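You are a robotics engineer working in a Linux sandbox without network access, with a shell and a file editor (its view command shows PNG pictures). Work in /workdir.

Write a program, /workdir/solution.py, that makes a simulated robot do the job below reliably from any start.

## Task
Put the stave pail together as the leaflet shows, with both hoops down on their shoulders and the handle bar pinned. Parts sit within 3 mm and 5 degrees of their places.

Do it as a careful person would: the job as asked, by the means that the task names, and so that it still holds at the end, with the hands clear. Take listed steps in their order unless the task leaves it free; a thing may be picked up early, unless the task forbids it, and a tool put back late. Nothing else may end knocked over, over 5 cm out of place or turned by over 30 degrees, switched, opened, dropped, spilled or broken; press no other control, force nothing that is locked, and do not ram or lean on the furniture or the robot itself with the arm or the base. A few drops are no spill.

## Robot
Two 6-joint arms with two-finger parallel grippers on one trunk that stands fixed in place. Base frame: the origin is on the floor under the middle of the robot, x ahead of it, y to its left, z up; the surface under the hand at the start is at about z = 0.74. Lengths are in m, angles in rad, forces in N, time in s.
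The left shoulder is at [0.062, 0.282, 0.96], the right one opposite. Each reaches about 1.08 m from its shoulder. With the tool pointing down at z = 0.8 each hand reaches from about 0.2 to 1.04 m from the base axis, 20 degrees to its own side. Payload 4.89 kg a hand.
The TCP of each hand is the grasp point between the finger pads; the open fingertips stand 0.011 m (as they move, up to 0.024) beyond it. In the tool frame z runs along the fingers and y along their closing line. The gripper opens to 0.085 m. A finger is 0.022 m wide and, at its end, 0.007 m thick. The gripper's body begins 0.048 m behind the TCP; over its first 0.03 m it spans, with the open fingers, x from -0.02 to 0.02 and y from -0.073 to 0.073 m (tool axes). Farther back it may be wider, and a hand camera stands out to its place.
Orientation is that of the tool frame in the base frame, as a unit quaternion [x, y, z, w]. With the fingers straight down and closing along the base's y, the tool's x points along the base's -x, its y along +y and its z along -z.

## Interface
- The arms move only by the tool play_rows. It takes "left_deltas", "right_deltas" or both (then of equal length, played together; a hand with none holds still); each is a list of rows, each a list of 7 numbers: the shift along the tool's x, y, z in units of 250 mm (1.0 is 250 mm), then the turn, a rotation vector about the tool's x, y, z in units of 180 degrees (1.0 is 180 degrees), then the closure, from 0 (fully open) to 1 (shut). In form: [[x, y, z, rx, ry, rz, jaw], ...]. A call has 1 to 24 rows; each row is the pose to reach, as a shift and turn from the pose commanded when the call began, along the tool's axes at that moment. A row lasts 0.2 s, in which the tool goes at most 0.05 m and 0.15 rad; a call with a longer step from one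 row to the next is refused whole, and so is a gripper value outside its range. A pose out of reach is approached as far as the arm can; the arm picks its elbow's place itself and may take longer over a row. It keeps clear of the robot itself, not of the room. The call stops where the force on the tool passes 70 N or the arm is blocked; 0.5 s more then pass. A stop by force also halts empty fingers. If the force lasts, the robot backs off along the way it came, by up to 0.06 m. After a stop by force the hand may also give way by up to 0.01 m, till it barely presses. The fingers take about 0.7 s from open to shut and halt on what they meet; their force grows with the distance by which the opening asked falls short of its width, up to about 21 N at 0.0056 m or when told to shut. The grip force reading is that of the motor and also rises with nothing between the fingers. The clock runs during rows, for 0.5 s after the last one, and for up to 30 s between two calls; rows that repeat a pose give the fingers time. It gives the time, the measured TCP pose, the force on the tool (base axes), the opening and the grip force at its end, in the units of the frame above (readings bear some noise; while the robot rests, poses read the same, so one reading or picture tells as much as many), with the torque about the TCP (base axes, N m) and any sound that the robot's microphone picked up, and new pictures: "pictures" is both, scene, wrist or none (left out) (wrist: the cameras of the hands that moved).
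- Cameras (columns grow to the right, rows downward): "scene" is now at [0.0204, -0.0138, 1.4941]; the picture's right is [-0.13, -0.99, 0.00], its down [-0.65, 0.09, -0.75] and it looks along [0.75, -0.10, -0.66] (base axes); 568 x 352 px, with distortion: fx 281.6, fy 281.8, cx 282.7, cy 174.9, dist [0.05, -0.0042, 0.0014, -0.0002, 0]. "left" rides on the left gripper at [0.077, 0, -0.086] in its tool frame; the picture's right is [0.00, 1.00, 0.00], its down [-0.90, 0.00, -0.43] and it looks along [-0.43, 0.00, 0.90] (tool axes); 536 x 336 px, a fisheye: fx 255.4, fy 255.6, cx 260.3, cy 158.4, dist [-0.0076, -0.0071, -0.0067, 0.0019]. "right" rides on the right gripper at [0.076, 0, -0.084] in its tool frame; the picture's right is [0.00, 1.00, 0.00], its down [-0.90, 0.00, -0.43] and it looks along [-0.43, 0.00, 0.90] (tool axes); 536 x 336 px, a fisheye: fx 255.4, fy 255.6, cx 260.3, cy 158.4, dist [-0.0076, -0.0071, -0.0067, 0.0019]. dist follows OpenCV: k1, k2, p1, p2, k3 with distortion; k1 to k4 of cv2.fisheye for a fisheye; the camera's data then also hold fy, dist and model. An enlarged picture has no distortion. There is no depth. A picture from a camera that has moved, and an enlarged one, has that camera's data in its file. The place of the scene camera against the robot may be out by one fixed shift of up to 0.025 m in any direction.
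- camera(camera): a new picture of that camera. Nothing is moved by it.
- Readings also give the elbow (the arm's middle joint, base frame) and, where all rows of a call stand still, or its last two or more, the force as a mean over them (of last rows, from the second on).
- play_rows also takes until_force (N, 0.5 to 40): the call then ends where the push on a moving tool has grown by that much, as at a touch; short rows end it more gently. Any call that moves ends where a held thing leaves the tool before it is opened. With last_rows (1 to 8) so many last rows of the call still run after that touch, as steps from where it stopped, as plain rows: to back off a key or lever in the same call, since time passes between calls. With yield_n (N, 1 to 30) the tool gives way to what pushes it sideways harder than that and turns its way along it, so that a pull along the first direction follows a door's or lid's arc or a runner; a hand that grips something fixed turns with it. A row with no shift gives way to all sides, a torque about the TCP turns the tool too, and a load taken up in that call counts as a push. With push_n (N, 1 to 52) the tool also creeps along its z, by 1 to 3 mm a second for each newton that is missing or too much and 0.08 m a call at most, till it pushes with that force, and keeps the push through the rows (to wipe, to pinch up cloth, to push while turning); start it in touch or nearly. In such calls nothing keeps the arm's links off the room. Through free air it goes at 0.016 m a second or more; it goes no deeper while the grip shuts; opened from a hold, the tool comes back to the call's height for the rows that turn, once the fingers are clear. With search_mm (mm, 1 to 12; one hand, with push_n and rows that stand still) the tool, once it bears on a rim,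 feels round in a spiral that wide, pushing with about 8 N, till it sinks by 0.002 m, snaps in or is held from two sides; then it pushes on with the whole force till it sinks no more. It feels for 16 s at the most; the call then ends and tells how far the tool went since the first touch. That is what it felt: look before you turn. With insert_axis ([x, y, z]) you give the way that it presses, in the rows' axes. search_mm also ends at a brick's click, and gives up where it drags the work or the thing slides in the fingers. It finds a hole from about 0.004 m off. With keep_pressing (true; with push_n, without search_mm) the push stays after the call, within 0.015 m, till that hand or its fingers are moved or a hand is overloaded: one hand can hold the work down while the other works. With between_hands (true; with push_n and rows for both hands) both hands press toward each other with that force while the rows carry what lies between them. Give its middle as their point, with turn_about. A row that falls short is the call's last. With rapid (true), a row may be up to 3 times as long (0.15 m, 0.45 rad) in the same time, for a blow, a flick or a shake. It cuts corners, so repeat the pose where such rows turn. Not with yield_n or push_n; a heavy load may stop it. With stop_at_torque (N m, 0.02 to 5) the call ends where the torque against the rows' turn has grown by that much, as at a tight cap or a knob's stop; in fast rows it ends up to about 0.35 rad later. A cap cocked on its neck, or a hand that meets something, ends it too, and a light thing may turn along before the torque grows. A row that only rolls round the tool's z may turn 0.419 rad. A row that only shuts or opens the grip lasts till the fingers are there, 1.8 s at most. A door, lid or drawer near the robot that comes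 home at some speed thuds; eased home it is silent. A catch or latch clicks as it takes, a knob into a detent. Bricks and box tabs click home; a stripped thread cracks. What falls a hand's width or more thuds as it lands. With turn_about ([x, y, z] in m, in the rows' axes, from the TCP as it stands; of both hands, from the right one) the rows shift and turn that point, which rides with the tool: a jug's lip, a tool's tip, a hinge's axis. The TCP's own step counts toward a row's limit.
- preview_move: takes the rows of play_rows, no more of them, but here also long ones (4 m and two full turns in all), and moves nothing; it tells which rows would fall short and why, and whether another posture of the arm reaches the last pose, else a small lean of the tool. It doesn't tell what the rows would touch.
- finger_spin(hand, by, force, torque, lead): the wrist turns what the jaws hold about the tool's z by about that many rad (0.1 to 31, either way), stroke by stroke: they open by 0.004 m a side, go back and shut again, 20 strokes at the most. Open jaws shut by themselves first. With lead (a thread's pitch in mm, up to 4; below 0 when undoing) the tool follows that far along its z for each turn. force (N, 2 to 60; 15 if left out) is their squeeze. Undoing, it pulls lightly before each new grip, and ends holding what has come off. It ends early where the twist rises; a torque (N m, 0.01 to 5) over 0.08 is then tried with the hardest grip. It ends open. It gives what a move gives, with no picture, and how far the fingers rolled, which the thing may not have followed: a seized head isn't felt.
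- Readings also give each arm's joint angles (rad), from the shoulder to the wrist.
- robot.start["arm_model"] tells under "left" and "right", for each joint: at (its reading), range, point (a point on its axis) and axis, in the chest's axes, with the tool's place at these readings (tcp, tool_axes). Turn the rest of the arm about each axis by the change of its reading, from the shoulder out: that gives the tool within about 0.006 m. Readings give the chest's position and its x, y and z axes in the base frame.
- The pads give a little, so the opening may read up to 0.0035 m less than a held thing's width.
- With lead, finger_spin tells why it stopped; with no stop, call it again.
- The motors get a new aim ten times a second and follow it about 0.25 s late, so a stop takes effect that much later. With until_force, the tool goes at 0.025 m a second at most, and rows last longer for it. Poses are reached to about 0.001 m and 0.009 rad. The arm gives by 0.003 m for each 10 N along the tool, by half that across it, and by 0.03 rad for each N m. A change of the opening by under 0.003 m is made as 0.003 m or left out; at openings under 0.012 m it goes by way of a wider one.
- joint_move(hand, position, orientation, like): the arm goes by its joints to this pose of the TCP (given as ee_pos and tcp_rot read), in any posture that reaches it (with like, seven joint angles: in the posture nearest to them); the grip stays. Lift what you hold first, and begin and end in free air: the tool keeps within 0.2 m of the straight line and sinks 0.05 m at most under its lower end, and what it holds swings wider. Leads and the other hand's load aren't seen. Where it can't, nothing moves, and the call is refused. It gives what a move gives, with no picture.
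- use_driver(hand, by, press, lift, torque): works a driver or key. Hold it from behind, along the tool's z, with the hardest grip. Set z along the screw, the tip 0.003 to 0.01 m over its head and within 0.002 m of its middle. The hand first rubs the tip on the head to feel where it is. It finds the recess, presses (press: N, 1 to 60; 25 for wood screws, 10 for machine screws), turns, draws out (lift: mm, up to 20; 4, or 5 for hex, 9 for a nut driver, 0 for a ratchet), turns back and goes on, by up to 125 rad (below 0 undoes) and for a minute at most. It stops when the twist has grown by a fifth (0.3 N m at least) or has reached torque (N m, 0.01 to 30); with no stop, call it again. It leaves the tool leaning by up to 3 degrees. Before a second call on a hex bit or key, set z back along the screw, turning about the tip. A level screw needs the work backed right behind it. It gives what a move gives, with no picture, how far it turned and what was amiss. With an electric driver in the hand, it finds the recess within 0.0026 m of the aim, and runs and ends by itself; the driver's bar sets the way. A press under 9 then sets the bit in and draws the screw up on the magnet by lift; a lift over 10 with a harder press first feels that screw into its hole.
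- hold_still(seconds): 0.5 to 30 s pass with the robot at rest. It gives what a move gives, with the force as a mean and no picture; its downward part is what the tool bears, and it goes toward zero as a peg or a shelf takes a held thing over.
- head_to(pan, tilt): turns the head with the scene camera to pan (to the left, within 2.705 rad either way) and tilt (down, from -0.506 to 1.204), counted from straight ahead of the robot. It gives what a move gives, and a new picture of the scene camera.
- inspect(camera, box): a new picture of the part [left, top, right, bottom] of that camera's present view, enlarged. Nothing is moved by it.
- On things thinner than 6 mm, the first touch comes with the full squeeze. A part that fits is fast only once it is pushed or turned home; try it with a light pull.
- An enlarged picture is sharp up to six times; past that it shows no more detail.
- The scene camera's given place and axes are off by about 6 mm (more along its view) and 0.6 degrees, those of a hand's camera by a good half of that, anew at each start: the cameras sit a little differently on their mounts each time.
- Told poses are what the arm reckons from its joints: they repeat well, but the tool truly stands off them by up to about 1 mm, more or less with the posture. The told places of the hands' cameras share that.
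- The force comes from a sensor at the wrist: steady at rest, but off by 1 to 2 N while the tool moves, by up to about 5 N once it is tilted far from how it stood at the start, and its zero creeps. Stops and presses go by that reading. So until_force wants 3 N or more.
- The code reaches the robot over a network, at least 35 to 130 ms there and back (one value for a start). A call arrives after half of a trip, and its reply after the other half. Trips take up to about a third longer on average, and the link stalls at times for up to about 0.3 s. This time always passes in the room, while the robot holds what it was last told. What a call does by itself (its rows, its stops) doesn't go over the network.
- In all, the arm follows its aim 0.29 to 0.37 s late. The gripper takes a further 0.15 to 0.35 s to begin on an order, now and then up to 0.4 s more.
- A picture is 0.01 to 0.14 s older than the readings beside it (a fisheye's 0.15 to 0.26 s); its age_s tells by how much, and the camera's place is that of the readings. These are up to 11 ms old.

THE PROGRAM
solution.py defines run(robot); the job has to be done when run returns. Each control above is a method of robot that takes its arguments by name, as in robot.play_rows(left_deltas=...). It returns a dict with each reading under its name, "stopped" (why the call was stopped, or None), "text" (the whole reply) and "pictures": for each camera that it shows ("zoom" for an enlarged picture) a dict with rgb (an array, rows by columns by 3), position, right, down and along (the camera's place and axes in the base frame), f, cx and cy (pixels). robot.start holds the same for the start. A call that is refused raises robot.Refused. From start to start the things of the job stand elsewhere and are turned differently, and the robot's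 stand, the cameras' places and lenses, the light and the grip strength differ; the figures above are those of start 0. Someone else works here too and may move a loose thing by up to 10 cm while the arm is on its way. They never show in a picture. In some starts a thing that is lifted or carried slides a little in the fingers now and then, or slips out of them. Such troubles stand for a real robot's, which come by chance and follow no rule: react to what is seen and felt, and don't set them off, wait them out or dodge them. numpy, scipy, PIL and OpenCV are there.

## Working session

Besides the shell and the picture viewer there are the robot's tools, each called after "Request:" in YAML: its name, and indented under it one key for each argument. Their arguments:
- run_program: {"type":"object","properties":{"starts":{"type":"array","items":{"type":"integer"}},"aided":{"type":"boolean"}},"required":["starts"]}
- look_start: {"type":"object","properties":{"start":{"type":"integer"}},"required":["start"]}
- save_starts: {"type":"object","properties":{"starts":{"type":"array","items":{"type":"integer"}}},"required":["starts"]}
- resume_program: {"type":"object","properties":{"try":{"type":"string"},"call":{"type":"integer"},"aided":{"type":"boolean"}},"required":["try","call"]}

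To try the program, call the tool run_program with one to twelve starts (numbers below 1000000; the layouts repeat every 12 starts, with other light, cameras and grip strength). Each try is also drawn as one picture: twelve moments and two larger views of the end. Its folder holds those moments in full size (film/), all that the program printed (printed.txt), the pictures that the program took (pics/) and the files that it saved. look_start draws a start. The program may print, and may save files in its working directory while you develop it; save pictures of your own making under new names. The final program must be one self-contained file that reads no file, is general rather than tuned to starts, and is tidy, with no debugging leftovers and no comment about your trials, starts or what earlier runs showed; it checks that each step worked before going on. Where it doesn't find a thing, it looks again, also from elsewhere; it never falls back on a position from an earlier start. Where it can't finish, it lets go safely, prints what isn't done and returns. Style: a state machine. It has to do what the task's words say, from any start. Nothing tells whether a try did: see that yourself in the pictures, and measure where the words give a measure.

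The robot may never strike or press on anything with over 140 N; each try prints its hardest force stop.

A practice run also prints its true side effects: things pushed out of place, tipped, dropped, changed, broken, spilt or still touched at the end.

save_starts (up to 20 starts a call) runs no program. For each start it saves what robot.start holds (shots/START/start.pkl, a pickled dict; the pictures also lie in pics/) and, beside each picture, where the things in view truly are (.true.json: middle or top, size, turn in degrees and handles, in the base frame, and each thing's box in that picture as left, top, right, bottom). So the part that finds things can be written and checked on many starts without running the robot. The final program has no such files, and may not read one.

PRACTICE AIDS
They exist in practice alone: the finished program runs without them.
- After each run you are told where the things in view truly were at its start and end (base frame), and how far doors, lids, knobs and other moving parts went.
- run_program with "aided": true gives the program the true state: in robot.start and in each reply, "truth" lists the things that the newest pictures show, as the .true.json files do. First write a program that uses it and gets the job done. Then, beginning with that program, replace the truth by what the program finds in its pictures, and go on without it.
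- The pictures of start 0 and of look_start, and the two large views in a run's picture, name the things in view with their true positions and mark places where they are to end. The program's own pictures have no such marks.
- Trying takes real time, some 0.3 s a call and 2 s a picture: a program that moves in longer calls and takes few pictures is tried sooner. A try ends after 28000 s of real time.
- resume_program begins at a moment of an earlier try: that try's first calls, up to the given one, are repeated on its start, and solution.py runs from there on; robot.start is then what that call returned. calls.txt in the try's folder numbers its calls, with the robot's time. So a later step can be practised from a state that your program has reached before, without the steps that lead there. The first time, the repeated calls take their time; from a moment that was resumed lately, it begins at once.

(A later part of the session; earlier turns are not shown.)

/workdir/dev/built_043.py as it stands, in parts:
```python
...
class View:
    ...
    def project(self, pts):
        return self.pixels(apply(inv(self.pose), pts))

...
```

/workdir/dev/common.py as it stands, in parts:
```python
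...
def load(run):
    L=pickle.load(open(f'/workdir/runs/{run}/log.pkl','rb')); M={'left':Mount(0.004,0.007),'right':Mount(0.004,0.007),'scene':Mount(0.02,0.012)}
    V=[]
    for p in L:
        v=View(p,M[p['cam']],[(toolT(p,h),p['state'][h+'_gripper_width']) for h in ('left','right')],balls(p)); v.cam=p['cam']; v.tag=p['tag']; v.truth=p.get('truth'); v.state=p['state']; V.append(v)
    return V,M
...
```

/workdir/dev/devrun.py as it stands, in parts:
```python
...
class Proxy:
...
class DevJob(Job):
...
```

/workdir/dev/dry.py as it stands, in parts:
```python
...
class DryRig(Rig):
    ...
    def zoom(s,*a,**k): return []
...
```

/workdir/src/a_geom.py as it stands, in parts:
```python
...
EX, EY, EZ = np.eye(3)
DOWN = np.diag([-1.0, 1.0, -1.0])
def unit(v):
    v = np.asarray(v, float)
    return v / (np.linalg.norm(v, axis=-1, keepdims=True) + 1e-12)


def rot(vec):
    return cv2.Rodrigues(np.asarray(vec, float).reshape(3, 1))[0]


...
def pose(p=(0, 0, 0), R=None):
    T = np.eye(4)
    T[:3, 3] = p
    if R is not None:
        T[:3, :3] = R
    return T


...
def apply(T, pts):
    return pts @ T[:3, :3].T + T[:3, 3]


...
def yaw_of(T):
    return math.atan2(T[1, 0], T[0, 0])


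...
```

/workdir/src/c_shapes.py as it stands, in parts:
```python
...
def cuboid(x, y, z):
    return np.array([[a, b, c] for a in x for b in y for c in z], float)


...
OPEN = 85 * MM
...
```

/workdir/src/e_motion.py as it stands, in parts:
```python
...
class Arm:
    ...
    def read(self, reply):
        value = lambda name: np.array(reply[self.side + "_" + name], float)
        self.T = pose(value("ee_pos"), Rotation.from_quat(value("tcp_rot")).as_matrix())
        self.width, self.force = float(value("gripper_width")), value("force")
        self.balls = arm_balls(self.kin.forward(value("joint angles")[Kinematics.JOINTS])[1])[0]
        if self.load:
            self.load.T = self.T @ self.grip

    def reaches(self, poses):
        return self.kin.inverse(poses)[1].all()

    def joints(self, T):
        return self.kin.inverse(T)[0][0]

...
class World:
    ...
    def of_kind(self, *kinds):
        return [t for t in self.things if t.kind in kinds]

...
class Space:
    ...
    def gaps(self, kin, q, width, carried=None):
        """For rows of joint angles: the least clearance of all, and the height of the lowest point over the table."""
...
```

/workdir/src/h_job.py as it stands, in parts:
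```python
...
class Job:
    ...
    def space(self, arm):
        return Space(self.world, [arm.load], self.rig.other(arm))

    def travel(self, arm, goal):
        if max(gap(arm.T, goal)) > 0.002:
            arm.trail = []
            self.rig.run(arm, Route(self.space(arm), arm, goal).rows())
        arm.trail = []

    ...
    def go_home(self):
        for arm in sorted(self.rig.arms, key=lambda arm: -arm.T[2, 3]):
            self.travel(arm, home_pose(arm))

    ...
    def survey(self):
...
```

```bash
cd /workdir && python - <<'E'
import glob,re,ast,numpy as np
for f in sorted(glob.glob('runs/*/log.txt')):
    L=open(f).read().split('\n'); out=[]
    for i,l in enumerate(L):
        if l.startswith('   stray') and "'bar'" in l:
            d=ast.literal_eval(l[9:l.index('}')+1])
            t=[x for x in L[i+1:i+4] if x.startswith('   truth')]
            s=''
            if t:
                tr=ast.literal_eval(t[0][9:]); b=[x[1] for x in tr if x[0]=='pail']; h=[x[1] for x in tr if x[0]=='hand']; lg=sorted([x[1] for x in tr if x[0]=='long'],key=lambda p:p[1])
                if b and h and len(lg)==2:
                    u=np.array(lg[0][:2])-lg[1][:2]; u/=np.linalg.norm(u)
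                    s=f"true off {1000*(np.array(h[0][:2])-b[0][:2])@u-6.9:.1f} L {-1000*(np.array(lg[1][:2])-b[0][:2])@u:.1f} R {1000*(np.array(lg[0][:2])-b[0][:2])@u:.1f}"
            out.append(f"{'pin' if 'pin' in d else 'bar'}: meas {d['bar']} s0 {d.get(0)} s6 {d.get(6)} {s}")
    if out: print(f.split('/')[1],' | '.join(out))
E
```

```text
Traceback (most recent call last):
  File "<stdin>", line 14, in <module>
KeyError: 'bar'
```

```bash
cd /workdir && python - <<'E'
import glob,re,ast,numpy as np
for f in sorted(glob.glob('runs/*/log.txt')):
    L=open(f).read().split('\n'); out=[]
    for i,l in enumerate(L):
        if l.startswith('   stray') and "'bar'" in l:
            d=ast.literal_eval(l[9:l.index('}')+1])
            if 'bar' not in d: continue
            t=[x for x in L[i+1:i+4] if x.startswith('   truth')]
            s=''
            if t:
                tr=ast.literal_eval(t[0][9:]); b=[x[1] for x in tr if x[0]=='pail']; h=[x[1] for x in tr if x[0]=='hand']; lg=sorted([x[1] for x in tr if x[0]=='long'],key=lambda p:p[1])
                if b and h and len(lg)==2:
                    u=np.array(lg[0][:2])-lg[1][:2]; u/=np.linalg.norm(u)
                    s=f"true {1000*(np.array(h[0][:2])-b[0][:2])@u-6.9:.1f} L {-1000*(np.array(lg[1][:2])-b[0][:2])@u:.1f} R {1000*(np.array(lg[0][:2])-b[0][:2])@u:.1f}"
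            out.append(f"{'pin' if 'pin' in d else 'bar'}: meas {d['bar']} s0 {d.get(0)} s6 {d.get(6)} {s}")
    if out: print(f.split('/')[1],' | '.join(out))
E
```

```text
030_start28 bar: meas 2.9 s0 0.6 s6 0.5 true -2.0 L 73.0 R 71.7 | pin: meas 2.5 s0 0.5 s6 0.8 true -1.0 L 72.0 R 71.7
032_start37 bar: meas 2.2 s0 0.6 s6 1.5 true -1.6 L 72.8 R 72.0 | pin: meas 2.4 s0 0.7 s6 1.7 true -1.6 L 72.8 R 72.0
032_start40 bar: meas 1.6 s0 0.7 s6 1.6 true 0.2 L 71.8 R 73.7 | pin: meas 1.6 s0 0.3 s6 1.4 true -0.8 L 71.8 R 73.7
032_start43 bar: meas 1.8 s0 0.8 s6 0.4 true -0.8 L 72.2 R 71.2 | pin: meas 4.0 s0 1.1 s6 0.5 true -0.8 L 72.2 R 71.2 | pin: meas 2.5 s0 1.0 s6 1.2 true -0.8 L 72.2 R 71.2
033_start45 bar: meas 2.2 s0 0.6 s6 0.8 true -1.9 L 72.0 R 73.0 | pin: meas 2.3 s0 0.6 s6 0.7 true -1.9 L 72.0 R 72.0
033_start47 bar: meas 1.5 s0 0.5 s6 0.7 true -0.9 L 72.0 R 73.0 | pin: meas 1.7 s0 0.7 s6 0.8 true -0.9 L 72.0 R 73.0
033_start48 bar: meas 2.2 s0 0.5 s6 0.1 true -0.9 L 72.0 R 72.0 | pin: meas 2.2 s0 0.5 s6 0.5 true -0.9 L 72.0 R 73.0
033_start54 bar: meas 2.2 s0 0.3 s6 0.7 true -0.8 L 71.8 R 72.6 | pin: meas 1.8 s0 0.6 s6 0.6 true -0.8 L 71.8 R 72.6
037_start56 bar: meas 1.9 s0 0.6 s6 0.6 true -1.9 L 73.2 R 72.2 | pin: meas 2.3 s0 0.3 s6 0.7 true -1.8 L 73.2 R 71.2
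037_start60 bar: meas 1.8 s0 0.5 s6 0.7 true -0.9 L 72.0 R 73.0 | pin: meas 1.9 s0 0.4 s6 0.9 true -0.9 L 72.0 R 73.0
037_start62 bar: meas 1.7 s0 0.6 s6 0.8 true -0.8 L 71.6 R 72.4 | bar: meas 1.7 s0 0.7 s6 0.8 true -0.8 L 71.6 R 72.4 | pin: meas 1.5 s0 0.4 s6 0.6 true -0.8 L 71.6 R 72.4
037_start66 bar: meas 2.2 s0 0.3 s6 0.6 true -1.0 L 72.4 R 72.4 | pin: meas 2.0 s0 0.1 s6 0.7 true -0.8 L 72.4 R 72.4
042_start75 bar: meas 2.2 s0 0.6 s6 0.4 true -0.9 L 72.0 R 72.0 | pin: meas 1.7 s0 0.7 s6 0.3 true -0.9 L 72.0 R 72.0
```

View /workdir/runs/043_start79/film.png

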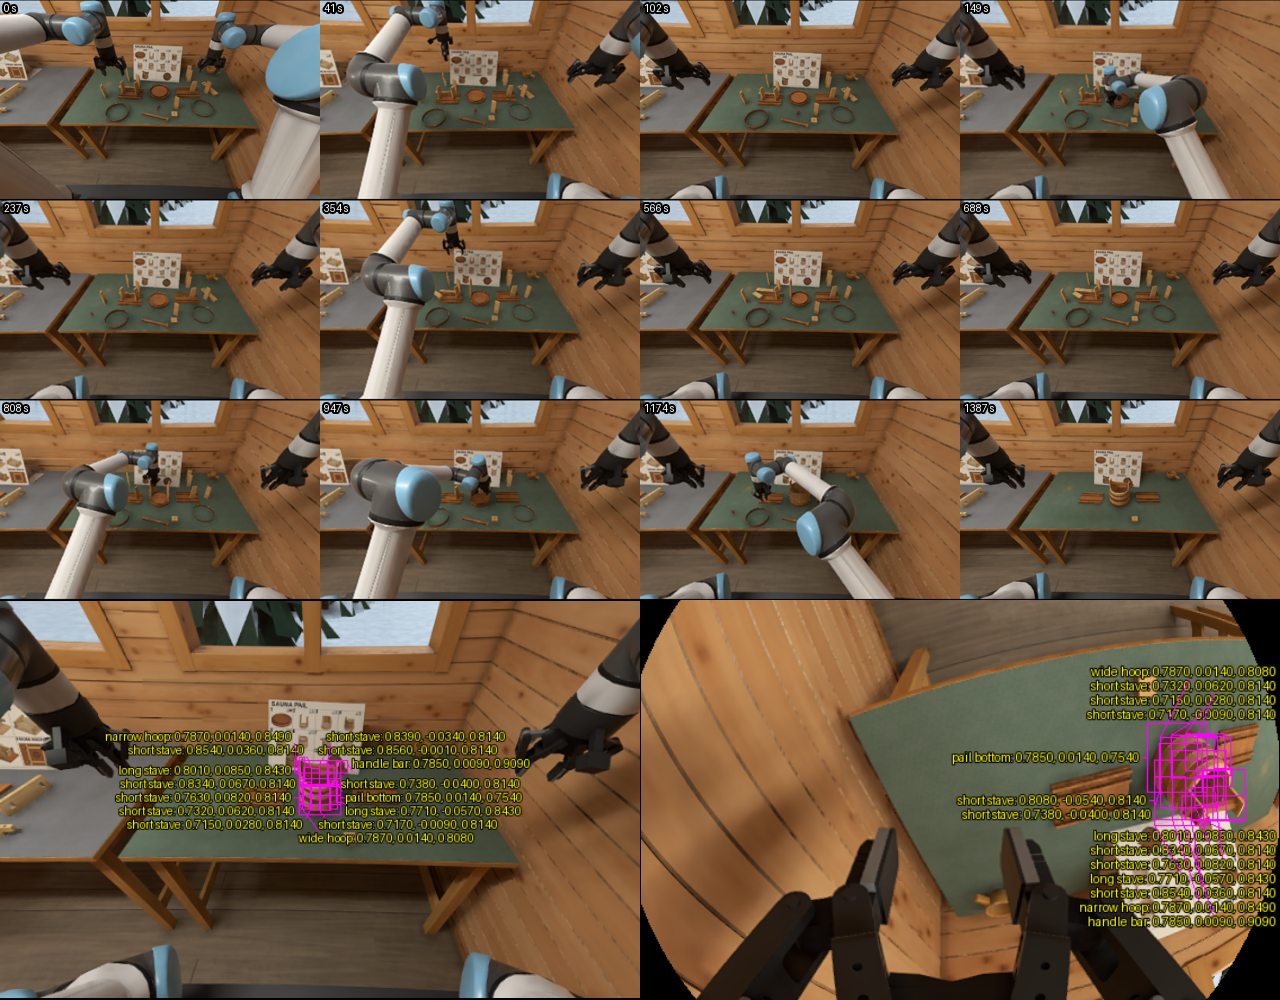

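```bash
cd /workdir && sed -n 1,40p src/c_shapes.py; grep -n "def feel" -B1 -A26 src/e_motion.py; grep -n "def slide" -A12 src/e_motion.py;  grep -n "def withdraw" -A16 src/e_motion.py
```

```text
from b_camera import *  # dev

# ------------------------------------------------------- shapes of the parts

MM = 0.001
FACETS = 12
FACET = 2 * math.pi / FACETS
APOTHEM = 64.0 * MM                                  # pail's axis to a seated stave's inner face
STAVE_RADII = np.array([80.0, 77.3, 74.5]) * MM      # outer face: foot, middle and top section
SHOULDERS = np.array([42.0, 88.0]) * MM
STAVE_LENGTH = {"short": 120 * MM, "long": 178 * MM}
EYE_Z, EYE = 157 * MM, 15.2 * MM                     # the square hole of a long stave
RIM_FOOT, FLOOR, PLATE_EDGE, PLATE_TOP, RIM_TOP = np.array([4.0, 14.0, 24.0, 26.3, 27.9]) * MM
PLATE_FLAT, PLATE, RIM = np.array([61.9, 63.7, 82.6]) * MM
HOOPS = {"wide": [80.1 * MM, 24 * MM], "narrow": [77.7 * MM, 15 * MM]}     # outer radius, height
HOOP_WALL = 1.3 * MM
HOOP_Z = {"wide": FLOOR + SHOULDERS[0], "narrow": FLOOR + SHOULDERS[1]}
STAVE_TOP = FLOOR + STAVE_LENGTH["short"]
BAR_SIDE, BAR_END, BAR_NECK, BAR_HOLE = np.array([14.0, 97.3, -82.2, 81.2]) * MM
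PIN_SHAFT, PIN_HEAD, PIN_R, PIN_HEAD_R = np.array([27.0, 26.0, 2.9, 6.8]) * MM
RACK = np.array([92.6, 59.2, 9, 19.5, 52.75, 27.75, 3.5]) * MM
BLOCK = np.array([20.2, 22.0]) * MM
LEAFLET = np.array([420, 148.5, 261, 200]) * MM


class Shape:
    """A solid made of convex pieces: edge samples for fitting, planes for hiding, points for clearance."""

    def __init__(self, pieces, step=4 * MM, edges=True):
        self.pieces = [np.asarray(p, float) for p in pieces]
        hulls = [ConvexHull(p) for p in self.pieces]
        planes = [np.unique(np.round(h.equations, 6), axis=0) for h in hulls]
        most = max(len(p) for p in planes)
        self.planes = np.array([np.vstack([p] + [p[:1]] * (most - len(p))) for p in planes])
        corners = np.vstack(self.pieces)
        self.low, self.high = corners.min(0), corners.max(0)
        self.middle = (self.low + self.high) / 2
        self.radius = np.linalg.norm(corners - self.middle, axis=1).max()
        self.axis = np.eye(3)[np.argmax(self.high - self.low)]
        self.edges = np.zeros((0, 13))
89-
90:    def feel(self, arm, *goals, force=4.0, step=0.005):
91-        """Straight lines that end at a touch. Tells whether there was one."""
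92-        stop = self.play(arm, straight([arm.T, *goals], step), until_force=force)
93-        if stop and "as much as was asked" not in stop:
94-            raise Trouble(stop)
95-        return bool(stop)
96-
97-    def set_jaws(self, arm, opening):
98-        arm.opening = min(opening, OPEN)
99-        self.play(arm, [arm.T])
100-
101-    def aim_head(self, target):
102-        x, y, z = target - self.lenses["scene"].pose[:3, 3]
103-        reply = self.robot.head_to(pan=math.atan2(y, x), tilt=min(math.atan2(-z, math.hypot(x, y)), 1.2))
104-        self.absorb(reply)
105-        return self.picture("scene")
106-
107-    def view(self, camera, picture):
108-        return View(picture, self.mounts[camera], [(arm.T, arm.width) for arm in self.arms],
109-                    [ball for arm in self.arms for ball in zip(arm.balls, 1.15 * BALL_RADII)])
110-
111-    def picture(self, camera):
112-        self.lenses[camera] = self.view(camera, self.robot.camera(camera=camera)["pictures"][camera])
113-        return self.lenses[camera]
114-
115-    def lens(self, camera):
116-        """The camera as it now stands, without a new picture."""
79:    def slide(self, arm, *goals, step=0.02):
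80-        """Straight lines through free air."""
81-        self.run(arm, straight([arm.T, *goals], step))
82-
83-    def withdraw(self, arm, *goals):
84-        """Straight lines out into free air, from where there is no way to retrace."""
85-        try:
86-            self.slide(arm, *goals)
87-        finally:
88-            arm.trail = []
89-
90-    def feel(self, arm, *goals, force=4.0, step=0.005):
91-        """Straight lines that end at a touch. Tells whether there was one."""
83:    def withdraw(self, arm, *goals):
84-        """Straight lines out into free air, from where there is no way to retrace."""
85-        try:
86-            self.slide(arm, *goals)
87-        finally:
88-            arm.trail = []
89-
90-    def feel(self, arm, *goals, force=4.0, step=0.005):
91-        """Straight lines that end at a touch. Tells whether there was one."""
92-        stop = self.play(arm, straight([arm.T, *goals], step), until_force=force)
93-        if stop and "as much as was asked" not in stop:
94-            raise Trouble(stop)
95-        return bool(stop)
96-
97-    def set_jaws(self, arm, opening):
98-        arm.opening = min(opening, OPEN)
99-        self.play(arm, [arm.T])
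```

```bash
cd /workdir && ls v | head -80; ls runs | head -20; ls dev
```

```text
a.png
all.png
b.png
002_start7
003_start6
004_start10
005_start10
006_start0
006_start1
006_start10
006_start11
006_start2
006_start3
006_start4
006_start5
006_start6
006_start7
006_start8
006_start9
007_start10
008_start10
009_start10
010_start10
__pycache__
built_036.py
built_038.py
built_043.py
cal007.pkl
cal007b.pkl
cal007c.pkl
chk.py
colstat.py
common.py
devrun.py
dry.py
dryall
ed.py
ends.py
ev.py
evall
explore_lib.py
found0.pkl
found1.pkl
found10.pkl
found11.pkl
found2.pkl
found3.pkl
found4.pkl
found5.pkl
found6.pkl
found7.pkl
found8.pkl
found9.pkl
fresh.py
lg
oracle10.pkl
oracle10.py
queue.json
raw.py
rect.py
reg.py
regall
regress.py
res.npy
sheet.py
show.py
sm
t1.py
t10.py
t11.py
t12.py
t13.py
t14.py
t15.py
t16.py
t17.py
t18.py
t19.py
t2.py
t20.py
t21.py
t22.py
t23.py
t24.py
t25.py
t26.py
t3.py
t30.py
t31.py
t32.py
t33.py
t34.py
t35.py
t36.py
t37.py
t38.py
t4.py
t5.py
t6.py
t7.py
t8.py
t9.py
top.py
tp.py
truth0.pkl
truth1.pkl
truth10.pkl
truth11.pkl
truth2.pkl
truth3.pkl
truth4.pkl
truth5.pkl
truth6.pkl
truth7.pkl
truth8.pkl
truth9.pkl
zs.py
```

```bash
cd /workdir && ls -d runs/*/ | wc -l; for d in runs/00[1-5]*; do echo $d $(ls $d/pics 2>/dev/null | wc -l) $(ls $d | head -12 | tr '\n' ' '); done; cat dev/explore_lib.py | head -50; cat src/b_camera.py
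```

```text
79
runs/002_start7 28 bar.png bottom.png calls.txt film film.png hoopl.png hoopr.png leaf.png leaf_a.png leaf_b.png leaf_c.png leaf_d.png
runs/003_start6 6 pics
runs/004_start10 26 calls.txt film film.png log.pkl pics printed.txt solution.py
runs/005_start10 78 calls.txt film film.png log.pkl pics printed.txt solution.py
import sys, time, pickle
sys.path.insert(0,'/workdir/src')
from a_geom import *
class X:
    def __init__(s, robot):
        s.r=robot; st=robot.start; s.st=dict(st); s.log=[]; s.t0=time.time()
        am=st.get('arm_model') or pickle.load(open('/workdir/shots/0/start.pkl','rb'))['arm_model']
        ch=pose(st['chest position'], np.array(st['chest axes']).T)
        s.k={h:Kinematics(am[h],ch) for h in ('left','right')}
        s.jaw={h:(0.0 if st[h+'_gripper_width']>0.08 else 1.0) for h in ('left','right')}
        s.truth=st.get('truth')
    def T(s,h): return pose(s.st[h+'_ee_pos'], Rotation.from_quat(s.st[h+'_tcp_rot']).as_matrix())
    def q(s,h): return np.array(s.st[h+'_joint angles'])[Kinematics.JOINTS]
    def upd(s,r):
        s.st.update({k:v for k,v in r.items() if k!='pictures'}); s.last=r
        if r.get('stopped'): print('STOPPED',r['stopped'])
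        return r
    def play(s,h,poses,jaw=None,hold=1,**kw):
        if jaw is not None: s.jaw[h]=jaw
        poses=list(poses)+[poses[-1]]*hold
        while poses:
            T=s.T(h); rows=[]
            for P in poses[:24]:
                d=twist(T,P); rows.append([*(d[:3]/0.25),*(d[3:]/math.pi),s.jaw[h]])
            poses=poses[24:]
            r=s.upd(s.r.play_rows(**{h+'_deltas':[[float(v) for v in x] for x in rows]},**kw))
            if r.get('stopped'): break
        return r
    def line(s,h,G,step=0.04,**kw):
        T=s.T(h); a,b=gap(T,G); n=max(1,int(math.ceil(max(a/step,b/0.13))))
        return s.play(h,[between(T,G,(i+1)/n) for i in range(n)],**kw)
    def go(s,h,G,**kw):
        q1,ok=s.k[h].inverse(G); q0=s.k[h].inverse(s.T(h))[0][0]
        if not ok[0]: print('not ok',h,G[:3,3],q1)
        n=2
        while True:
            P=s.k[h].forward(np.linspace(q0,q1[0],n+1))[0]
            g=np.array([gap(P[i],P[i+1]) for i in range(n)]).max(0)
            if g[0]<0.045 and g[1]<0.135: break
            n+=1
        return s.play(h,list(P[1:]),**kw)
    def grip(s,h,w):
        j=float(np.clip(1-w/0.085,0,1)); s.jaw[h]=j
        return s.upd(s.r.play_rows(**{h+'_deltas':[[0,0,0,0,0,0,j]]*2}))
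    def pic(s,cam,tag='',box=None):
        r=s.r.camera(camera=cam) if box is None else s.r.inspect(camera=cam,box=[int(b) for b in box])
        p=dict(list(r['pictures'].values())[0]); p['cam']=cam; p['tag']=tag; p['truth']=r.get('truth')
        p['state']={k:v for k,v in s.st.items() if k.startswith(('left','right','clock'))}
        s.log.append(p); s.truth=r.get('truth'); return p
    def save(s): pickle.dump(s.log,open('log.pkl','wb')); print('real time',time.time()-s.t0)
from a_geom import *  # dev

# ----------------------------------------------------------------- cameras

TABLE_COLOUR = np.array([100.0, 122.0, 106.0])


class View:
    """One picture with its lens and place, and the robot's own parts that may show in it."""

    def __init__(self, picture, mount, hands=(), balls=()):
        self.rgb = picture["rgb"]
        self.told = pose(picture["position"], tidy(np.array([picture[k] for k in ("right", "down", "along")]).T))
        self.focal = np.array([picture["f"], picture.get("fy", picture["f"])])
        self.centre = np.array([picture["cx"], picture["cy"]]) - 0.5
        self.model = picture.get("model")
        self.dist = picture.get("dist")
        self.mount = mount
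        self.jitter = Correction(0.0007, 0.001)
        self.hands, self.balls = hands, balls
        self.size = np.array(self.rgb.shape[1::-1])
        self.cache = {}

    @property
    def pose(self):
        return self.told @ self.mount.T @ self.jitter.T

    def pixels(self, c):
        """Pixels of points given in the camera's own axes."""
        if self.model == "fisheye":
            r = np.hypot(c[..., 0], c[..., 1]) + 1e-9
            t = np.arctan2(r, c[..., 2])
            k, s = self.dist, np.minimum(t * t, 1.6)
            scale = t * (1 + s * (k[0] + s * (k[1] + s * (k[2] + s * k[3])))) / r
            return c[..., :2] * scale[..., None] * self.focal + self.centre
        n = c[..., :2] / np.maximum(c[..., 2:], 1e-3)
        if self.model == "radial":
            k, x, y = self.dist, n[..., 0], n[..., 1]
            s = np.minimum(x * x + y * y, 4)
            g = 1 + s * (k[0] + s * (k[1] + s * k[4]))
            n = np.stack([x * g + 2 * k[2] * x * y + k[3] * (s + 2 * x * x),
                          y * g + k[2] * (s + 2 * y * y) + 2 * k[3] * x * y], -1)
        return n * self.focal + self.centre

    def project(self, pts):
        return self.pixels(apply(inv(self.pose), pts))

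    def rays(self, px):
        n = (np.asarray(px, float) - self.centre) / self.focal
        if self.model == "fisheye":
            r = np.linalg.norm(n, axis=-1) + 1e-9
            t, k = r, self.dist
            for _ in range(4):
                s = np.minimum(t * t, 1.6)
                t = r / (1 + s * (k[0] + s * (k[1] + s * (k[2] + s * k[3]))))
            c = np.concatenate([n * (np.sin(t) / r)[..., None], np.cos(t)[..., None]], -1)
        else:
            c = np.concatenate([n, np.ones_like(n[..., :1])], -1)
            for _ in range(5 if self.model else 0):
                c[..., :2] += (px - self.pixels(c)) / self.focal
        return unit(c) @ self.pose[:3, :3].T

    def on_plane(self, px, z):
        d, o = self.rays(px), self.pose[:3, 3]
        return o + d * ((z - o[2]) / np.minimum(d[..., 2], -1e-3))[..., None]

    def inside(self, px, margin=0):
        return np.all((px >= margin) & (px <= self.size - 1 - margin), -1)


def tidy(R):
    u, _, vt = np.linalg.svd(R)
    return u @ vt


class Correction:
    """A small unknown error in a camera's told place, and how large it is likely to be."""

    def __init__(self, shift, turn):
        self.T = np.eye(4)
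        self.spread = (shift,) * 3 + (turn,) * 3


class Mount(Correction):
    """What all pictures of one camera share."""

    def __init__(self, shift, turn):
        super().__init__(shift, turn)
        self.table_colour = TABLE_COLOUR


def sample(image, px, mode=cv2.INTER_LINEAR, outside=0):
    flat = np.asarray(px, np.float32).reshape(-1, 2)
    padded = np.zeros((-(-max(len(flat), 1) // 512) * 512, 2), np.float32)
    padded[:len(flat)] = flat
    out = cv2.remap(image, padded.reshape(-1, 512, 2), None, mode, borderValue=(outside,) * 4)
    return out.reshape((-1,) + image.shape[2:])[:len(flat)].reshape(px.shape[:-1] + image.shape[2:])
```

```bash
cd /workdir && ls runs/002_start7 runs/002_start7/pics; python -c "
import cv2,glob,numpy as np
fs=sorted(glob.glob('runs/002_start7/leaf*.png')); print([(f,cv2.imread(f).shape) for f in fs])
ims=[cv2.resize(cv2.imread(f),(536,336)) for f in fs]
while len(ims)%3: ims.append(0*ims[0])
cv2.imwrite('v/a.png',np.vstack([np.hstack(ims[i:i+3]) for i in range(0,len(ims),3)]))"
```

```text
runs/002_start7:
bar.png
bottom.png
calls.txt
film
film.png
hoopl.png
hoopr.png
leaf.png
leaf_a.png
leaf_b.png
leaf_c.png
leaf_d.png
pics
printed.txt
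rackl.png
solution.py

runs/002_start7/pics:
000_left.json
000_left.png
000_right.json
000_right.png
000_scene.json
000_scene.png
001_zoom.json
001_zoom.png
002_zoom.json
002_zoom.png
003_zoom.json
003_zoom.png
004_zoom.json
004_zoom.png
005_zoom.json
005_zoom.png
006_zoom.json
006_zoom.png
007_zoom.json
007_zoom.png
008_zoom.json
008_zoom.png
009_zoom.json
009_zoom.png
010_zoom.json
010_zoom.png
011_left.json
011_left.png
[('runs/002_start7/leaf.png', (351, 568, 3)), ('runs/002_start7/leaf_a.png', (351, 568, 3)), ('runs/002_start7/leaf_b.png', (351, 568, 3)), ('runs/002_start7/leaf_c.png', (351, 568, 3)), ('runs/002_start7/leaf_d.png', (351, 568, 3))]
```

```bash
cd /workdir && grep -n -i "leaflet" src/c_shapes.py; grep -n "def leaflet_shape" -A14 src/c_shapes.py; sed -n 108,150p src/e_motion.py; cat dev/fresh.py
```

```text
23:LEAFLET = np.array([420, 148.5, 261, 200]) * MM
217:def leaflet_shape():
219:    width, depth, height, foot = LEAFLET
235:                  leaflet=leaflet_shape())
217:def leaflet_shape():
218-    """x from the front edge to the back; only the printed sheet has edges."""
219-    width, depth, height, foot = LEAFLET
220-    corners = [np.array([x, y, z]) for x, z in ((0, 0.003), (depth, height)) for y in (-width / 2, width / 2)]
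221-    behind = [c + [0.004, 0, -0.003] for c in corners] + list(cuboid((foot,), (-width / 2, width / 2), (0,)))
222-    shape = Shape([corners + behind], step=7 * MM, edges=False)
223-    face = unit([-height, 0, depth])
224-    for i, j in ((0, 1), (1, 3), (3, 2), (2, 0)):
225-        back = 0.1 * np.cross(face, unit(corners[j] - corners[i])) - face
226-        shape.add_line(corners[i], corners[j], face, back, 1.0, 8 * MM)
227-    return shape
228-
229-
230-def part_shapes():
231-    shapes = {kind: stave_shape(kind) for kind in STAVE_LENGTH}
        return View(picture, self.mounts[camera], [(arm.T, arm.width) for arm in self.arms],
                    [ball for arm in self.arms for ball in zip(arm.balls, 1.15 * BALL_RADII)])

    def picture(self, camera):
        self.lenses[camera] = self.view(camera, self.robot.camera(camera=camera)["pictures"][camera])
        return self.lenses[camera]

    def lens(self, camera):
        """The camera as it now stands, without a new picture."""
        lens = self.lenses[camera]
        for arm in self.arms:
            if arm.side == camera:
                lens.told = arm.T @ self.lens_poses[camera]
        return lens

    def zoom(self, camera, points, margin=0.012):
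        """An enlarged picture of the points, as a list of one view, or of none if they are out of sight."""
        lens = self.lens(camera)
        px = lens.project(points)
        px = px[lens.inside(px) & ((points - lens.pose[:3, 3]) @ lens.pose[:3, 2] > 0)]
        if len(px) < max(1, len(points) // 5):
            return []
        border = margin * lens.focal[0] / np.linalg.norm(points.mean(0) - lens.pose[:3, 3])
        low, high = px.min(0) - border, px.max(0) + border
        half = np.minimum(np.maximum((high - low) / 2, max(high - low) / 3.2), lens.size / 2 - 1)
        half = np.maximum(half, 30)
        centre = np.clip((low + high) / 2, half, lens.size - 1 - half)
        box = np.r_[centre - half, centre + half].round().astype(int).tolist()
        view = self.view(camera, self.robot.inspect(camera=camera, box=box)["pictures"]["zoom"])
        if "gain" in lens.cache:
            view.cache["gain"] = lens.cache["gain"]
        return [view]


def straight(poses, step):
    rows = []
    for A, B in zip(poses, poses[1:]):
        shift, turn = gap(A, B)
        n = max(1, math.ceil(max(shift / step, turn / min(0.12, 6 * step))))
        rows += [between(A, B, k / n) for k in range(1, n + 1)]
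    return rows


import sys
sys.path.insert(0,'/workdir/dev')
from devrun import *
def run(robot): fresh(robot)
```

View /workdir/v/a.png

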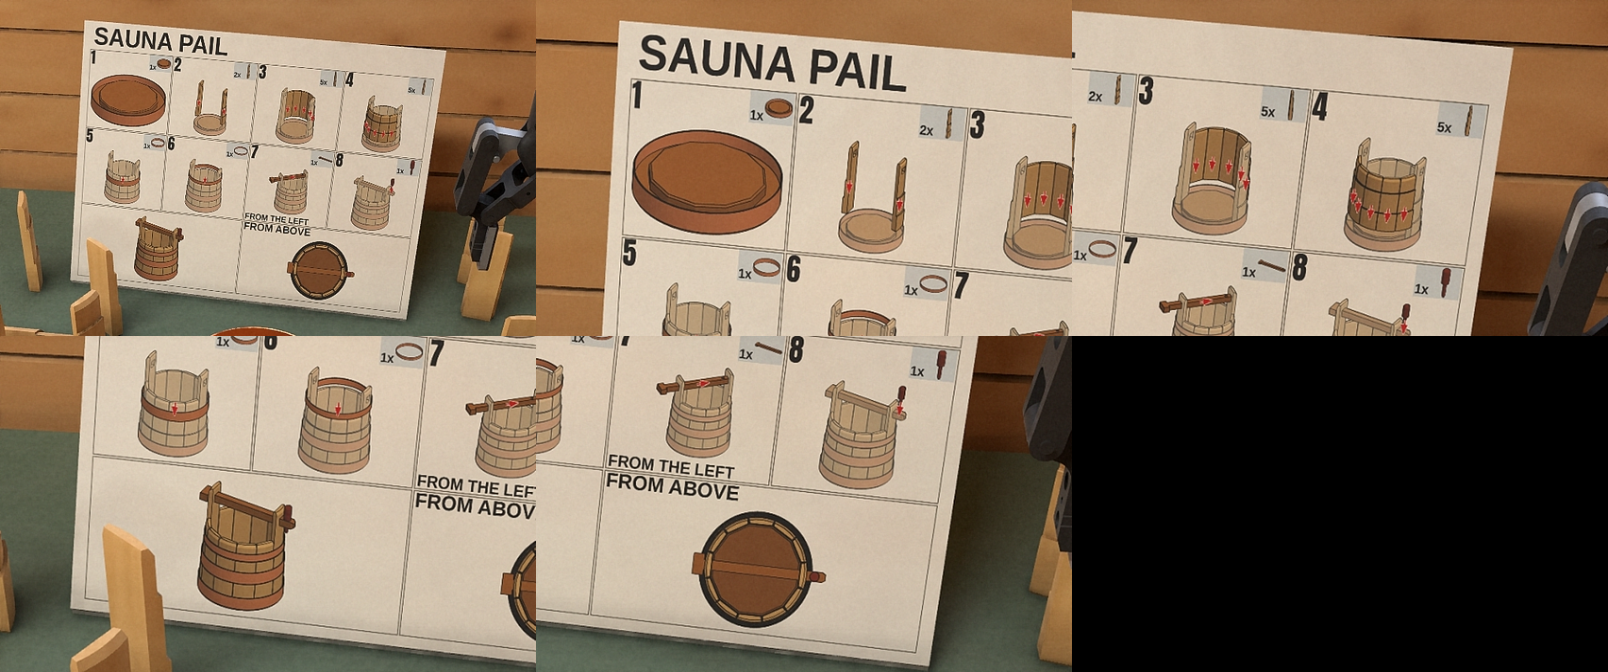

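```bash
cd /workdir && cat > solution.py <<'E'
import sys
sys.path.insert(0,'/workdir/dev')
from devrun import *
def run(robot):
    job=DevJob(Proxy(robot)); job.survey()
    L=job.world.of_kind('leaflet')[0]; arm=job.rig.arms[1]; arm.opening=OPEN
    for name,(u,v) in dict(above=(0.72,0.15),side=(0.25,0.17)).items():
        p=apply(L.T,np.array([v*0.1485,-(u-0.5)*0.42,v*0.261]))
        best=None
        for d in (0.17,0.2,0.24,0.28,0.32,0.38):
            for el in (0.7,0.85,1.0,1.15):
                R=L.T[:3,:3]@rot(-(1.125-el)*EY)@DOWN
                look=R@unit(np.array([-0.43,0,0.9])); look=R@rot(-0.25*EY)@unit(np.array([-0.43,0,0.9]))
                T=pose(p-d*look-R@np.array([0.077,0,-0.086]),R)
                if best is None and arm.reaches(T) and job.space(arm).gaps(arm.kin,arm.joints(T),OPEN)[0][0]>0.03: best=T; print(name,d,el)
        job.travel(arm,best)
        pts=p+cuboid((-0.02,0.02),(-0.05,0.05),(-0.035,0.035))
        view=job.rig.zoom('right',pts,0.0)[0]
        pickle.dump((view,L),open(f'{name}.pkl','wb'))
    job.go_home()
E
```

```text
(no output)
```

Request:
run_program:
  starts: [7]
  aided: true

```text
start 7: the program crashed; ended at 95 s after 45 calls; force stops 0; side effects: none; picture: runs/044_start7/film.png
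truly, at the start (base frame, m): pail bottom middle [0.813, 0.014, 0.754], turned -41.0 degrees; short stave middle [0.812, -0.254, 0.809], turned 94.0 degrees; short stave middle [0.978, -0.249, 0.8], turned 76.0 degrees; short stave middle [1.045, -0.251, 0.8], turned -103.0 degrees; long stave middle [0.873, -0.411, 0.746], turned 113.0 degrees; short stave middle [0.649, -0.113, 0.8], turned 58.0 degrees; short stave middle [0.822, -0.371, 0.8], turned 43.0 degrees; short stave middle [0.99, 0.3, 0.8], turned 10.0 degrees; short stave middle [0.91, 0.195, 0.8], turned 50.0 degrees; short stave middle [0.794, 0.19, 0.809], turned -32.0 degrees; long stave middle [0.872, 0.268, 0.756], turned 178.0 degrees; short stave middle [0.803, 0.304, 0.809], turned 154.0 degrees; short stave middle [0.764, 0.44, 0.8], turned 2.0 degrees; wide hoop middle [0.599, 0.307, 0.752], turned 138.0 degrees; narrow hoop middle [0.65, -0.307, 0.747], turned 96.0 degrees; handle bar middle [0.569, 0.04, 0.747], turned 75.0 degrees
truly, at the end (base frame, m): pail bottom middle [0.813, 0.014, 0.754], turned -41.0 degrees; short stave middle [0.812, -0.254, 0.809], turned 94.0 degrees; short stave middle [0.978, -0.249, 0.8], turned 76.0 degrees; short stave middle [1.045, -0.251, 0.8], turned -103.0 degrees; long stave middle [0.873, -0.411, 0.746], turned 113.0 degrees; short stave middle [0.649, -0.113, 0.8], turned 58.0 degrees; short stave middle [0.822, -0.371, 0.8], turned 43.0 degrees; short stave middle [0.99, 0.3, 0.8], turned 10.0 degrees; short stave middle [0.91, 0.195, 0.8], turned 50.0 degrees; short stave middle [0.794, 0.19, 0.809], turned -32.0 degrees; long stave middle [0.872, 0.268, 0.756], turned 178.0 degrees; short stave middle [0.803, 0.304, 0.809], turned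 154.0 degrees; short stave middle [0.764, 0.44, 0.8], turned 2.0 degrees; wide hoop middle [0.599, 0.307, 0.752], turned 138.0 degrees; narrow hoop middle [0.65, -0.307, 0.747], turned 96.0 degrees; handle bar middle [0.569, 0.04, 0.747], turned 75.0 degrees
Traceback (most recent call last):
  File "solution.py", line 16, in run
    job.travel(arm,best)
    ~~~~~~~~~~^^^^^^^^^^
  File "/workdir/src/h_job.py", line 205, in travel
    if max(gap(arm.T, goal)) > 0.002:
           ~~~^^^^^^^^^^^^^
  File "/workdir/src/a_geom.py", line 68, in gap
    d = twist(A, B)
  File "/workdir/src/a_geom.py", line 63, in twist
    D = inv(A) @ B
        ~~~~~~~^~~
ValueError: matmul: Input operand 1 does not have enough dimensions (has 0, gufunc core with signature (n?,k),(k,m?)->(n?,m?) requires 1)
```

```bash
cd /workdir && cat > dev/leafpose.py <<'E'
import sys
sys.path.insert(0,'/workdir/dev')
from devrun import *
def leafpose(job,arm,u,v):
    L=job.world.of_kind('leaflet')[0]
    p=apply(L.T,np.array([v*0.1485,-(u-0.5)*0.42,v*0.261]))
    for d in (0.17,0.2,0.24,0.28,0.32,0.38,0.45):
        for tilt in (0.6,0.4,0.2,0.0):
            for yaw in (0,0.4,-0.4):
                R=rot((yaw_of(L.T)+yaw)*EZ)@rot(-tilt*EY)@DOWN
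                look=R@rot(0.2*EY)@unit(np.array([-0.43,0,0.9]))
                T=pose(p-d*look-R@np.array([0.077,0,-0.086]),R)
                if arm.reaches(T) and job.space(arm).gaps(arm.kin,arm.joints(T),OPEN)[0][0]>0.025: return p,T,(d,tilt,yaw)
if __name__=='__main__':
    f=sorted(glob.glob('/workdir/runs/032_start43/ck_*'))[1]
    job,_=pickle.load(open(f,'rb'))
    print(job.world.of_kind('leaflet')[0].T)
    for arm in job.rig.arms:
        for u,v in ((0.72,0.15),(0.25,0.17)): r=leafpose(job,arm,u,v); print(arm.side,r and (r[0],r[1][:3,3],r[2]))
E
python dev/leafpose.py
```

```text
[[ 0.9959  0.0907  0.      0.9754]
 [-0.0907  0.9959  0.      0.0496]
 [-0.     -0.      1.      0.74  ]
 [ 0.      0.      0.      1.    ]]
left None
left None
right None
right None
```

```bash
cd /workdir && grep -n "def reaches" -A8 src/e_motion.py; grep -n "def gaps" -A22 src/f_grasp.py src/e_motion.py | head -50; python - <<'E'
import sys
sys.path.insert(0,'/workdir/dev')
from leafpose import *
f=sorted(glob.glob('/workdir/runs/032_start43/ck_*'))[1]
job,_=pickle.load(open(f,'rb')); arm=job.rig.arms[1]
L=job.world.of_kind('leaflet')[0]; u,v=0.72,0.15
p=apply(L.T,np.array([v*0.1485,-(u-0.5)*0.42,v*0.261])); print(p,arm.load)
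for d in (0.24,0.32,0.45):
  for tilt in (0.6,0.2,0):
    R=rot((yaw_of(L.T))*EZ)@rot(-tilt*EY)@DOWN
    look=R@rot(0.2*EY)@unit(np.array([-0.43,0,0.9]))
    T=pose(p-d*look-R@np.array([0.077,0,-0.086]),R)
    print(d,tilt,look,T[:3,3],arm.reaches(T),job.space(arm).gaps(arm.kin,arm.joints(T),OPEN)[0][0])
E
```

```text
28:    def reaches(self, poses):
29-        return self.kin.inverse(poses)[1].all()
30-
31-    def joints(self, T):
32-        return self.kin.inverse(T)[0][0]
33-
34-    def holding(self, T):
35-        """The tool pose that brings the load to T."""
36-        return T @ inv(self.grip)
src/e_motion.py:222:    def gaps(self, kin, q, width, carried=None):
src/e_motion.py-223-        """For rows of joint angles: the least clearance of all, and the height of the lowest point over the table."""
src/e_motion.py-224-        T = kin.forward(q)[0]
src/e_motion.py-225-        place = lambda pts: pts @ T[:, :3, :3].transpose(0, 2, 1) + T[:, None, :3, 3]
src/e_motion.py-226-        corners = gripper_corners(width)
src/e_motion.py-227-        body = place(corners.reshape(-1, 3))
src/e_motion.py-228-        gaps = self.arm_gaps(kin, q, width)
src/e_motion.py-229-        if carried is not None:
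src/e_motion.py-230-            load = place(carried)
src/e_motion.py-231-            body = np.concatenate([body, load], 1)
src/e_motion.py-232-            robot = np.linalg.norm(load[:, ::10, None] - self.balls, axis=3) - self.radii
src/e_motion.py-233-            gaps = np.minimum(gaps, np.minimum(self.near(load, MARGIN).min(1), robot.min((1, 2))))
src/e_motion.py-234-        gaps = np.minimum(gaps, self.world.room_gaps(body).min(1))
src/e_motion.py-235-        radii = np.linalg.norm(corners[:, -1] - corners[:, 0], axis=1) / 2
src/e_motion.py-236-        rough = (self.near(place(corners.mean(1)), MARGIN + radii.max()) - radii).min(1)
src/e_motion.py-237-        for k in np.nonzero(rough < gaps)[0]:
src/e_motion.py-238-            gaps[k] = min(gaps[k], self.hand_gap(T[k], width))
src/e_motion.py-239-        return gaps, body[..., 2].min(1) - self.world.table_z
src/e_motion.py-240-
src/e_motion.py-241-
src/e_motion.py-242-class Route:
src/e_motion.py-243-    """A way for one arm through free air, made of straight pieces in joint space."""
src/e_motion.py-244-
[ 0.9892 -0.0444  0.7792] None
0.24 0.6 [ 0.7454 -0.0679 -0.6632] [ 0.922  -0.0383  0.9108] True 0.025
0.24 0.2 [ 0.4293 -0.0391 -0.9023] [ 0.9784 -0.0434  0.9267] False 0.025
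0.24 0 [ 0.2422 -0.0221 -0.97  ] [ 1.0078 -0.0461  0.9259] False 0.025
0.32 0.6 [ 0.7454 -0.0679 -0.6632] [ 0.8624 -0.0328  0.9639] True 0.025
0.32 0.2 [ 0.4293 -0.0391 -0.9023] [ 0.944  -0.0403  0.9989] False 0.025
0.32 0 [ 0.2422 -0.0221 -0.97  ] [ 0.9884 -0.0443  1.0035] False 0.025
0.45 0.6 [ 0.7454 -0.0679 -0.6632] [ 0.7655 -0.024   1.0501] True 0.025
0.45 0.2 [ 0.4293 -0.0391 -0.9023] [ 0.8882 -0.0352  1.1162] False 0.025
0.45 0 [ 0.2422 -0.0221 -0.97  ] [ 0.9569 -0.0415  1.1296] False 0.025
```

```bash
cd /workdir && sed -i 's/>0.025: return/>0.024: return/' dev/leafpose.py && python dev/leafpose.py && cat > solution.py <<'E'
import sys
sys.path.insert(0,'/workdir/dev')
from leafpose import *
def run(robot):
    job=DevJob(Proxy(robot)); job.survey()
    L=job.world.of_kind('leaflet')[0]; arm=job.rig.arms[1]; arm.opening=OPEN
    for name,(u,v) in dict(above=(0.72,0.15),side=(0.25,0.17)).items():
        p,T,_=leafpose(job,arm,u,v)
        job.travel(arm,T)
        view=job.rig.zoom('right',p+cuboid((-0.015,0.015),(-0.05,0.05),(-0.03,0.03)),0.0)[0]
        pickle.dump((view,L),open(f'{name}.pkl','wb'))
    job.go_home()
E
```

```text
[[ 0.9959  0.0907  0.      0.9754]
 [-0.0907  0.9959  0.      0.0496]
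 [-0.     -0.      1.      0.74  ]
 [ 0.      0.      0.      1.    ]]
left (array([ 0.9892, -0.0444,  0.7792]), array([ 0.9742, -0.043 ,  0.8644]), (0.17, 0.6, 0))
left (array([1.0101, 0.1519, 0.7844]), array([0.995 , 0.1533, 0.8696]), (0.17, 0.6, 0))
right (array([ 0.9892, -0.0444,  0.7792]), array([ 0.9742, -0.043 ,  0.8644]), (0.17, 0.6, 0))
right (array([1.0101, 0.1519, 0.7844]), array([0.9173, 0.1223, 0.9426]), (0.28, 0.6, 0.4))
```

Request:
run_program:
  starts: [7]
  aided: true

```text
start 7: the program ran to its end; ended at 109 s after 51 calls; force stops 0; side effects: none; picture: runs/045_start7/film.png
truly, at the start (base frame, m): pail bottom middle [0.813, 0.014, 0.754], turned -41.0 degrees; short stave middle [0.812, -0.254, 0.809], turned 94.0 degrees; short stave middle [0.978, -0.249, 0.8], turned 76.0 degrees; short stave middle [1.045, -0.251, 0.8], turned -103.0 degrees; long stave middle [0.873, -0.411, 0.746], turned 113.0 degrees; short stave middle [0.649, -0.113, 0.8], turned 58.0 degrees; short stave middle [0.822, -0.371, 0.8], turned 43.0 degrees; short stave middle [0.99, 0.3, 0.8], turned 10.0 degrees; short stave middle [0.91, 0.195, 0.8], turned 50.0 degrees; short stave middle [0.794, 0.19, 0.809], turned -32.0 degrees; long stave middle [0.872, 0.268, 0.756], turned 178.0 degrees; short stave middle [0.803, 0.304, 0.809], turned 154.0 degrees; short stave middle [0.764, 0.44, 0.8], turned 2.0 degrees; wide hoop middle [0.599, 0.307, 0.752], turned 138.0 degrees; narrow hoop middle [0.65, -0.307, 0.747], turned 96.0 degrees; handle bar middle [0.569, 0.04, 0.747], turned 75.0 degrees
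truly, at the end (base frame, m): pail bottom middle [0.813, 0.014, 0.754], turned -41.0 degrees; short stave middle [0.812, -0.254, 0.809], turned 94.0 degrees; short stave middle [0.978, -0.249, 0.8], turned 76.0 degrees; short stave middle [1.045, -0.251, 0.8], turned -103.0 degrees; long stave middle [0.873, -0.411, 0.746], turned 113.0 degrees; short stave middle [0.649, -0.113, 0.8], turned 58.0 degrees; short stave middle [0.822, -0.371, 0.8], turned 43.0 degrees; short stave middle [0.99, 0.3, 0.8], turned 10.0 degrees; short stave middle [0.91, 0.195, 0.8], turned 50.0 degrees; short stave middle [0.794, 0.19, 0.809], turned -32.0 degrees; long stave middle [0.872, 0.268, 0.756], turned 178.0 degrees; short stave middle [0.803, 0.304, 0.809], turned 154.0 degrees; short stave middle [0.764, 0.44, 0.8], turned 2.0 degrees; wide hoop middle [0.599, 0.307, 0.752], turned 138.0 degrees; narrow hoop middle [0.65, -0.307, 0.747], turned 96.0 degrees; handle bar middle [0.569, 0.04, 0.747], turned 75.0 degrees
```

```bash
cd /workdir && cp dev/built_043.py solution.py && cat > /tmp/leaf.py <<'E'
import sys
sys.path.insert(0,'/workdir/dev')
from devrun import *
out=[]
for name,(u,v) in dict(above=(0.72,0.15),side=(0.25,0.17)).items():
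    view,L=pickle.load(open(f'/workdir/runs/045_start7/{name}.pkl','rb'))
    p=np.array([v*0.1485,-(u-0.5)*0.42,v*0.261]); up=unit([0.1485,0,0.258])
    a,b=np.meshgrid(np.arange(-600,600)*1e-4,np.arange(-450,450)*1e-4)
    pts=apply(L.T,p-a[...,None]*EY-b[...,None]*up)
    im=cv2.remap(view.rgb[...,::-1],view.project(pts).astype(np.float32),None,cv2.INTER_CUBIC)
    cv2.imwrite(f'/tmp/{name}.png',im); out.append(im)
cv2.imwrite('/workdir/v/a.png',out[0])
E
python /tmp/leaf.py
```

```text
(no output)
```

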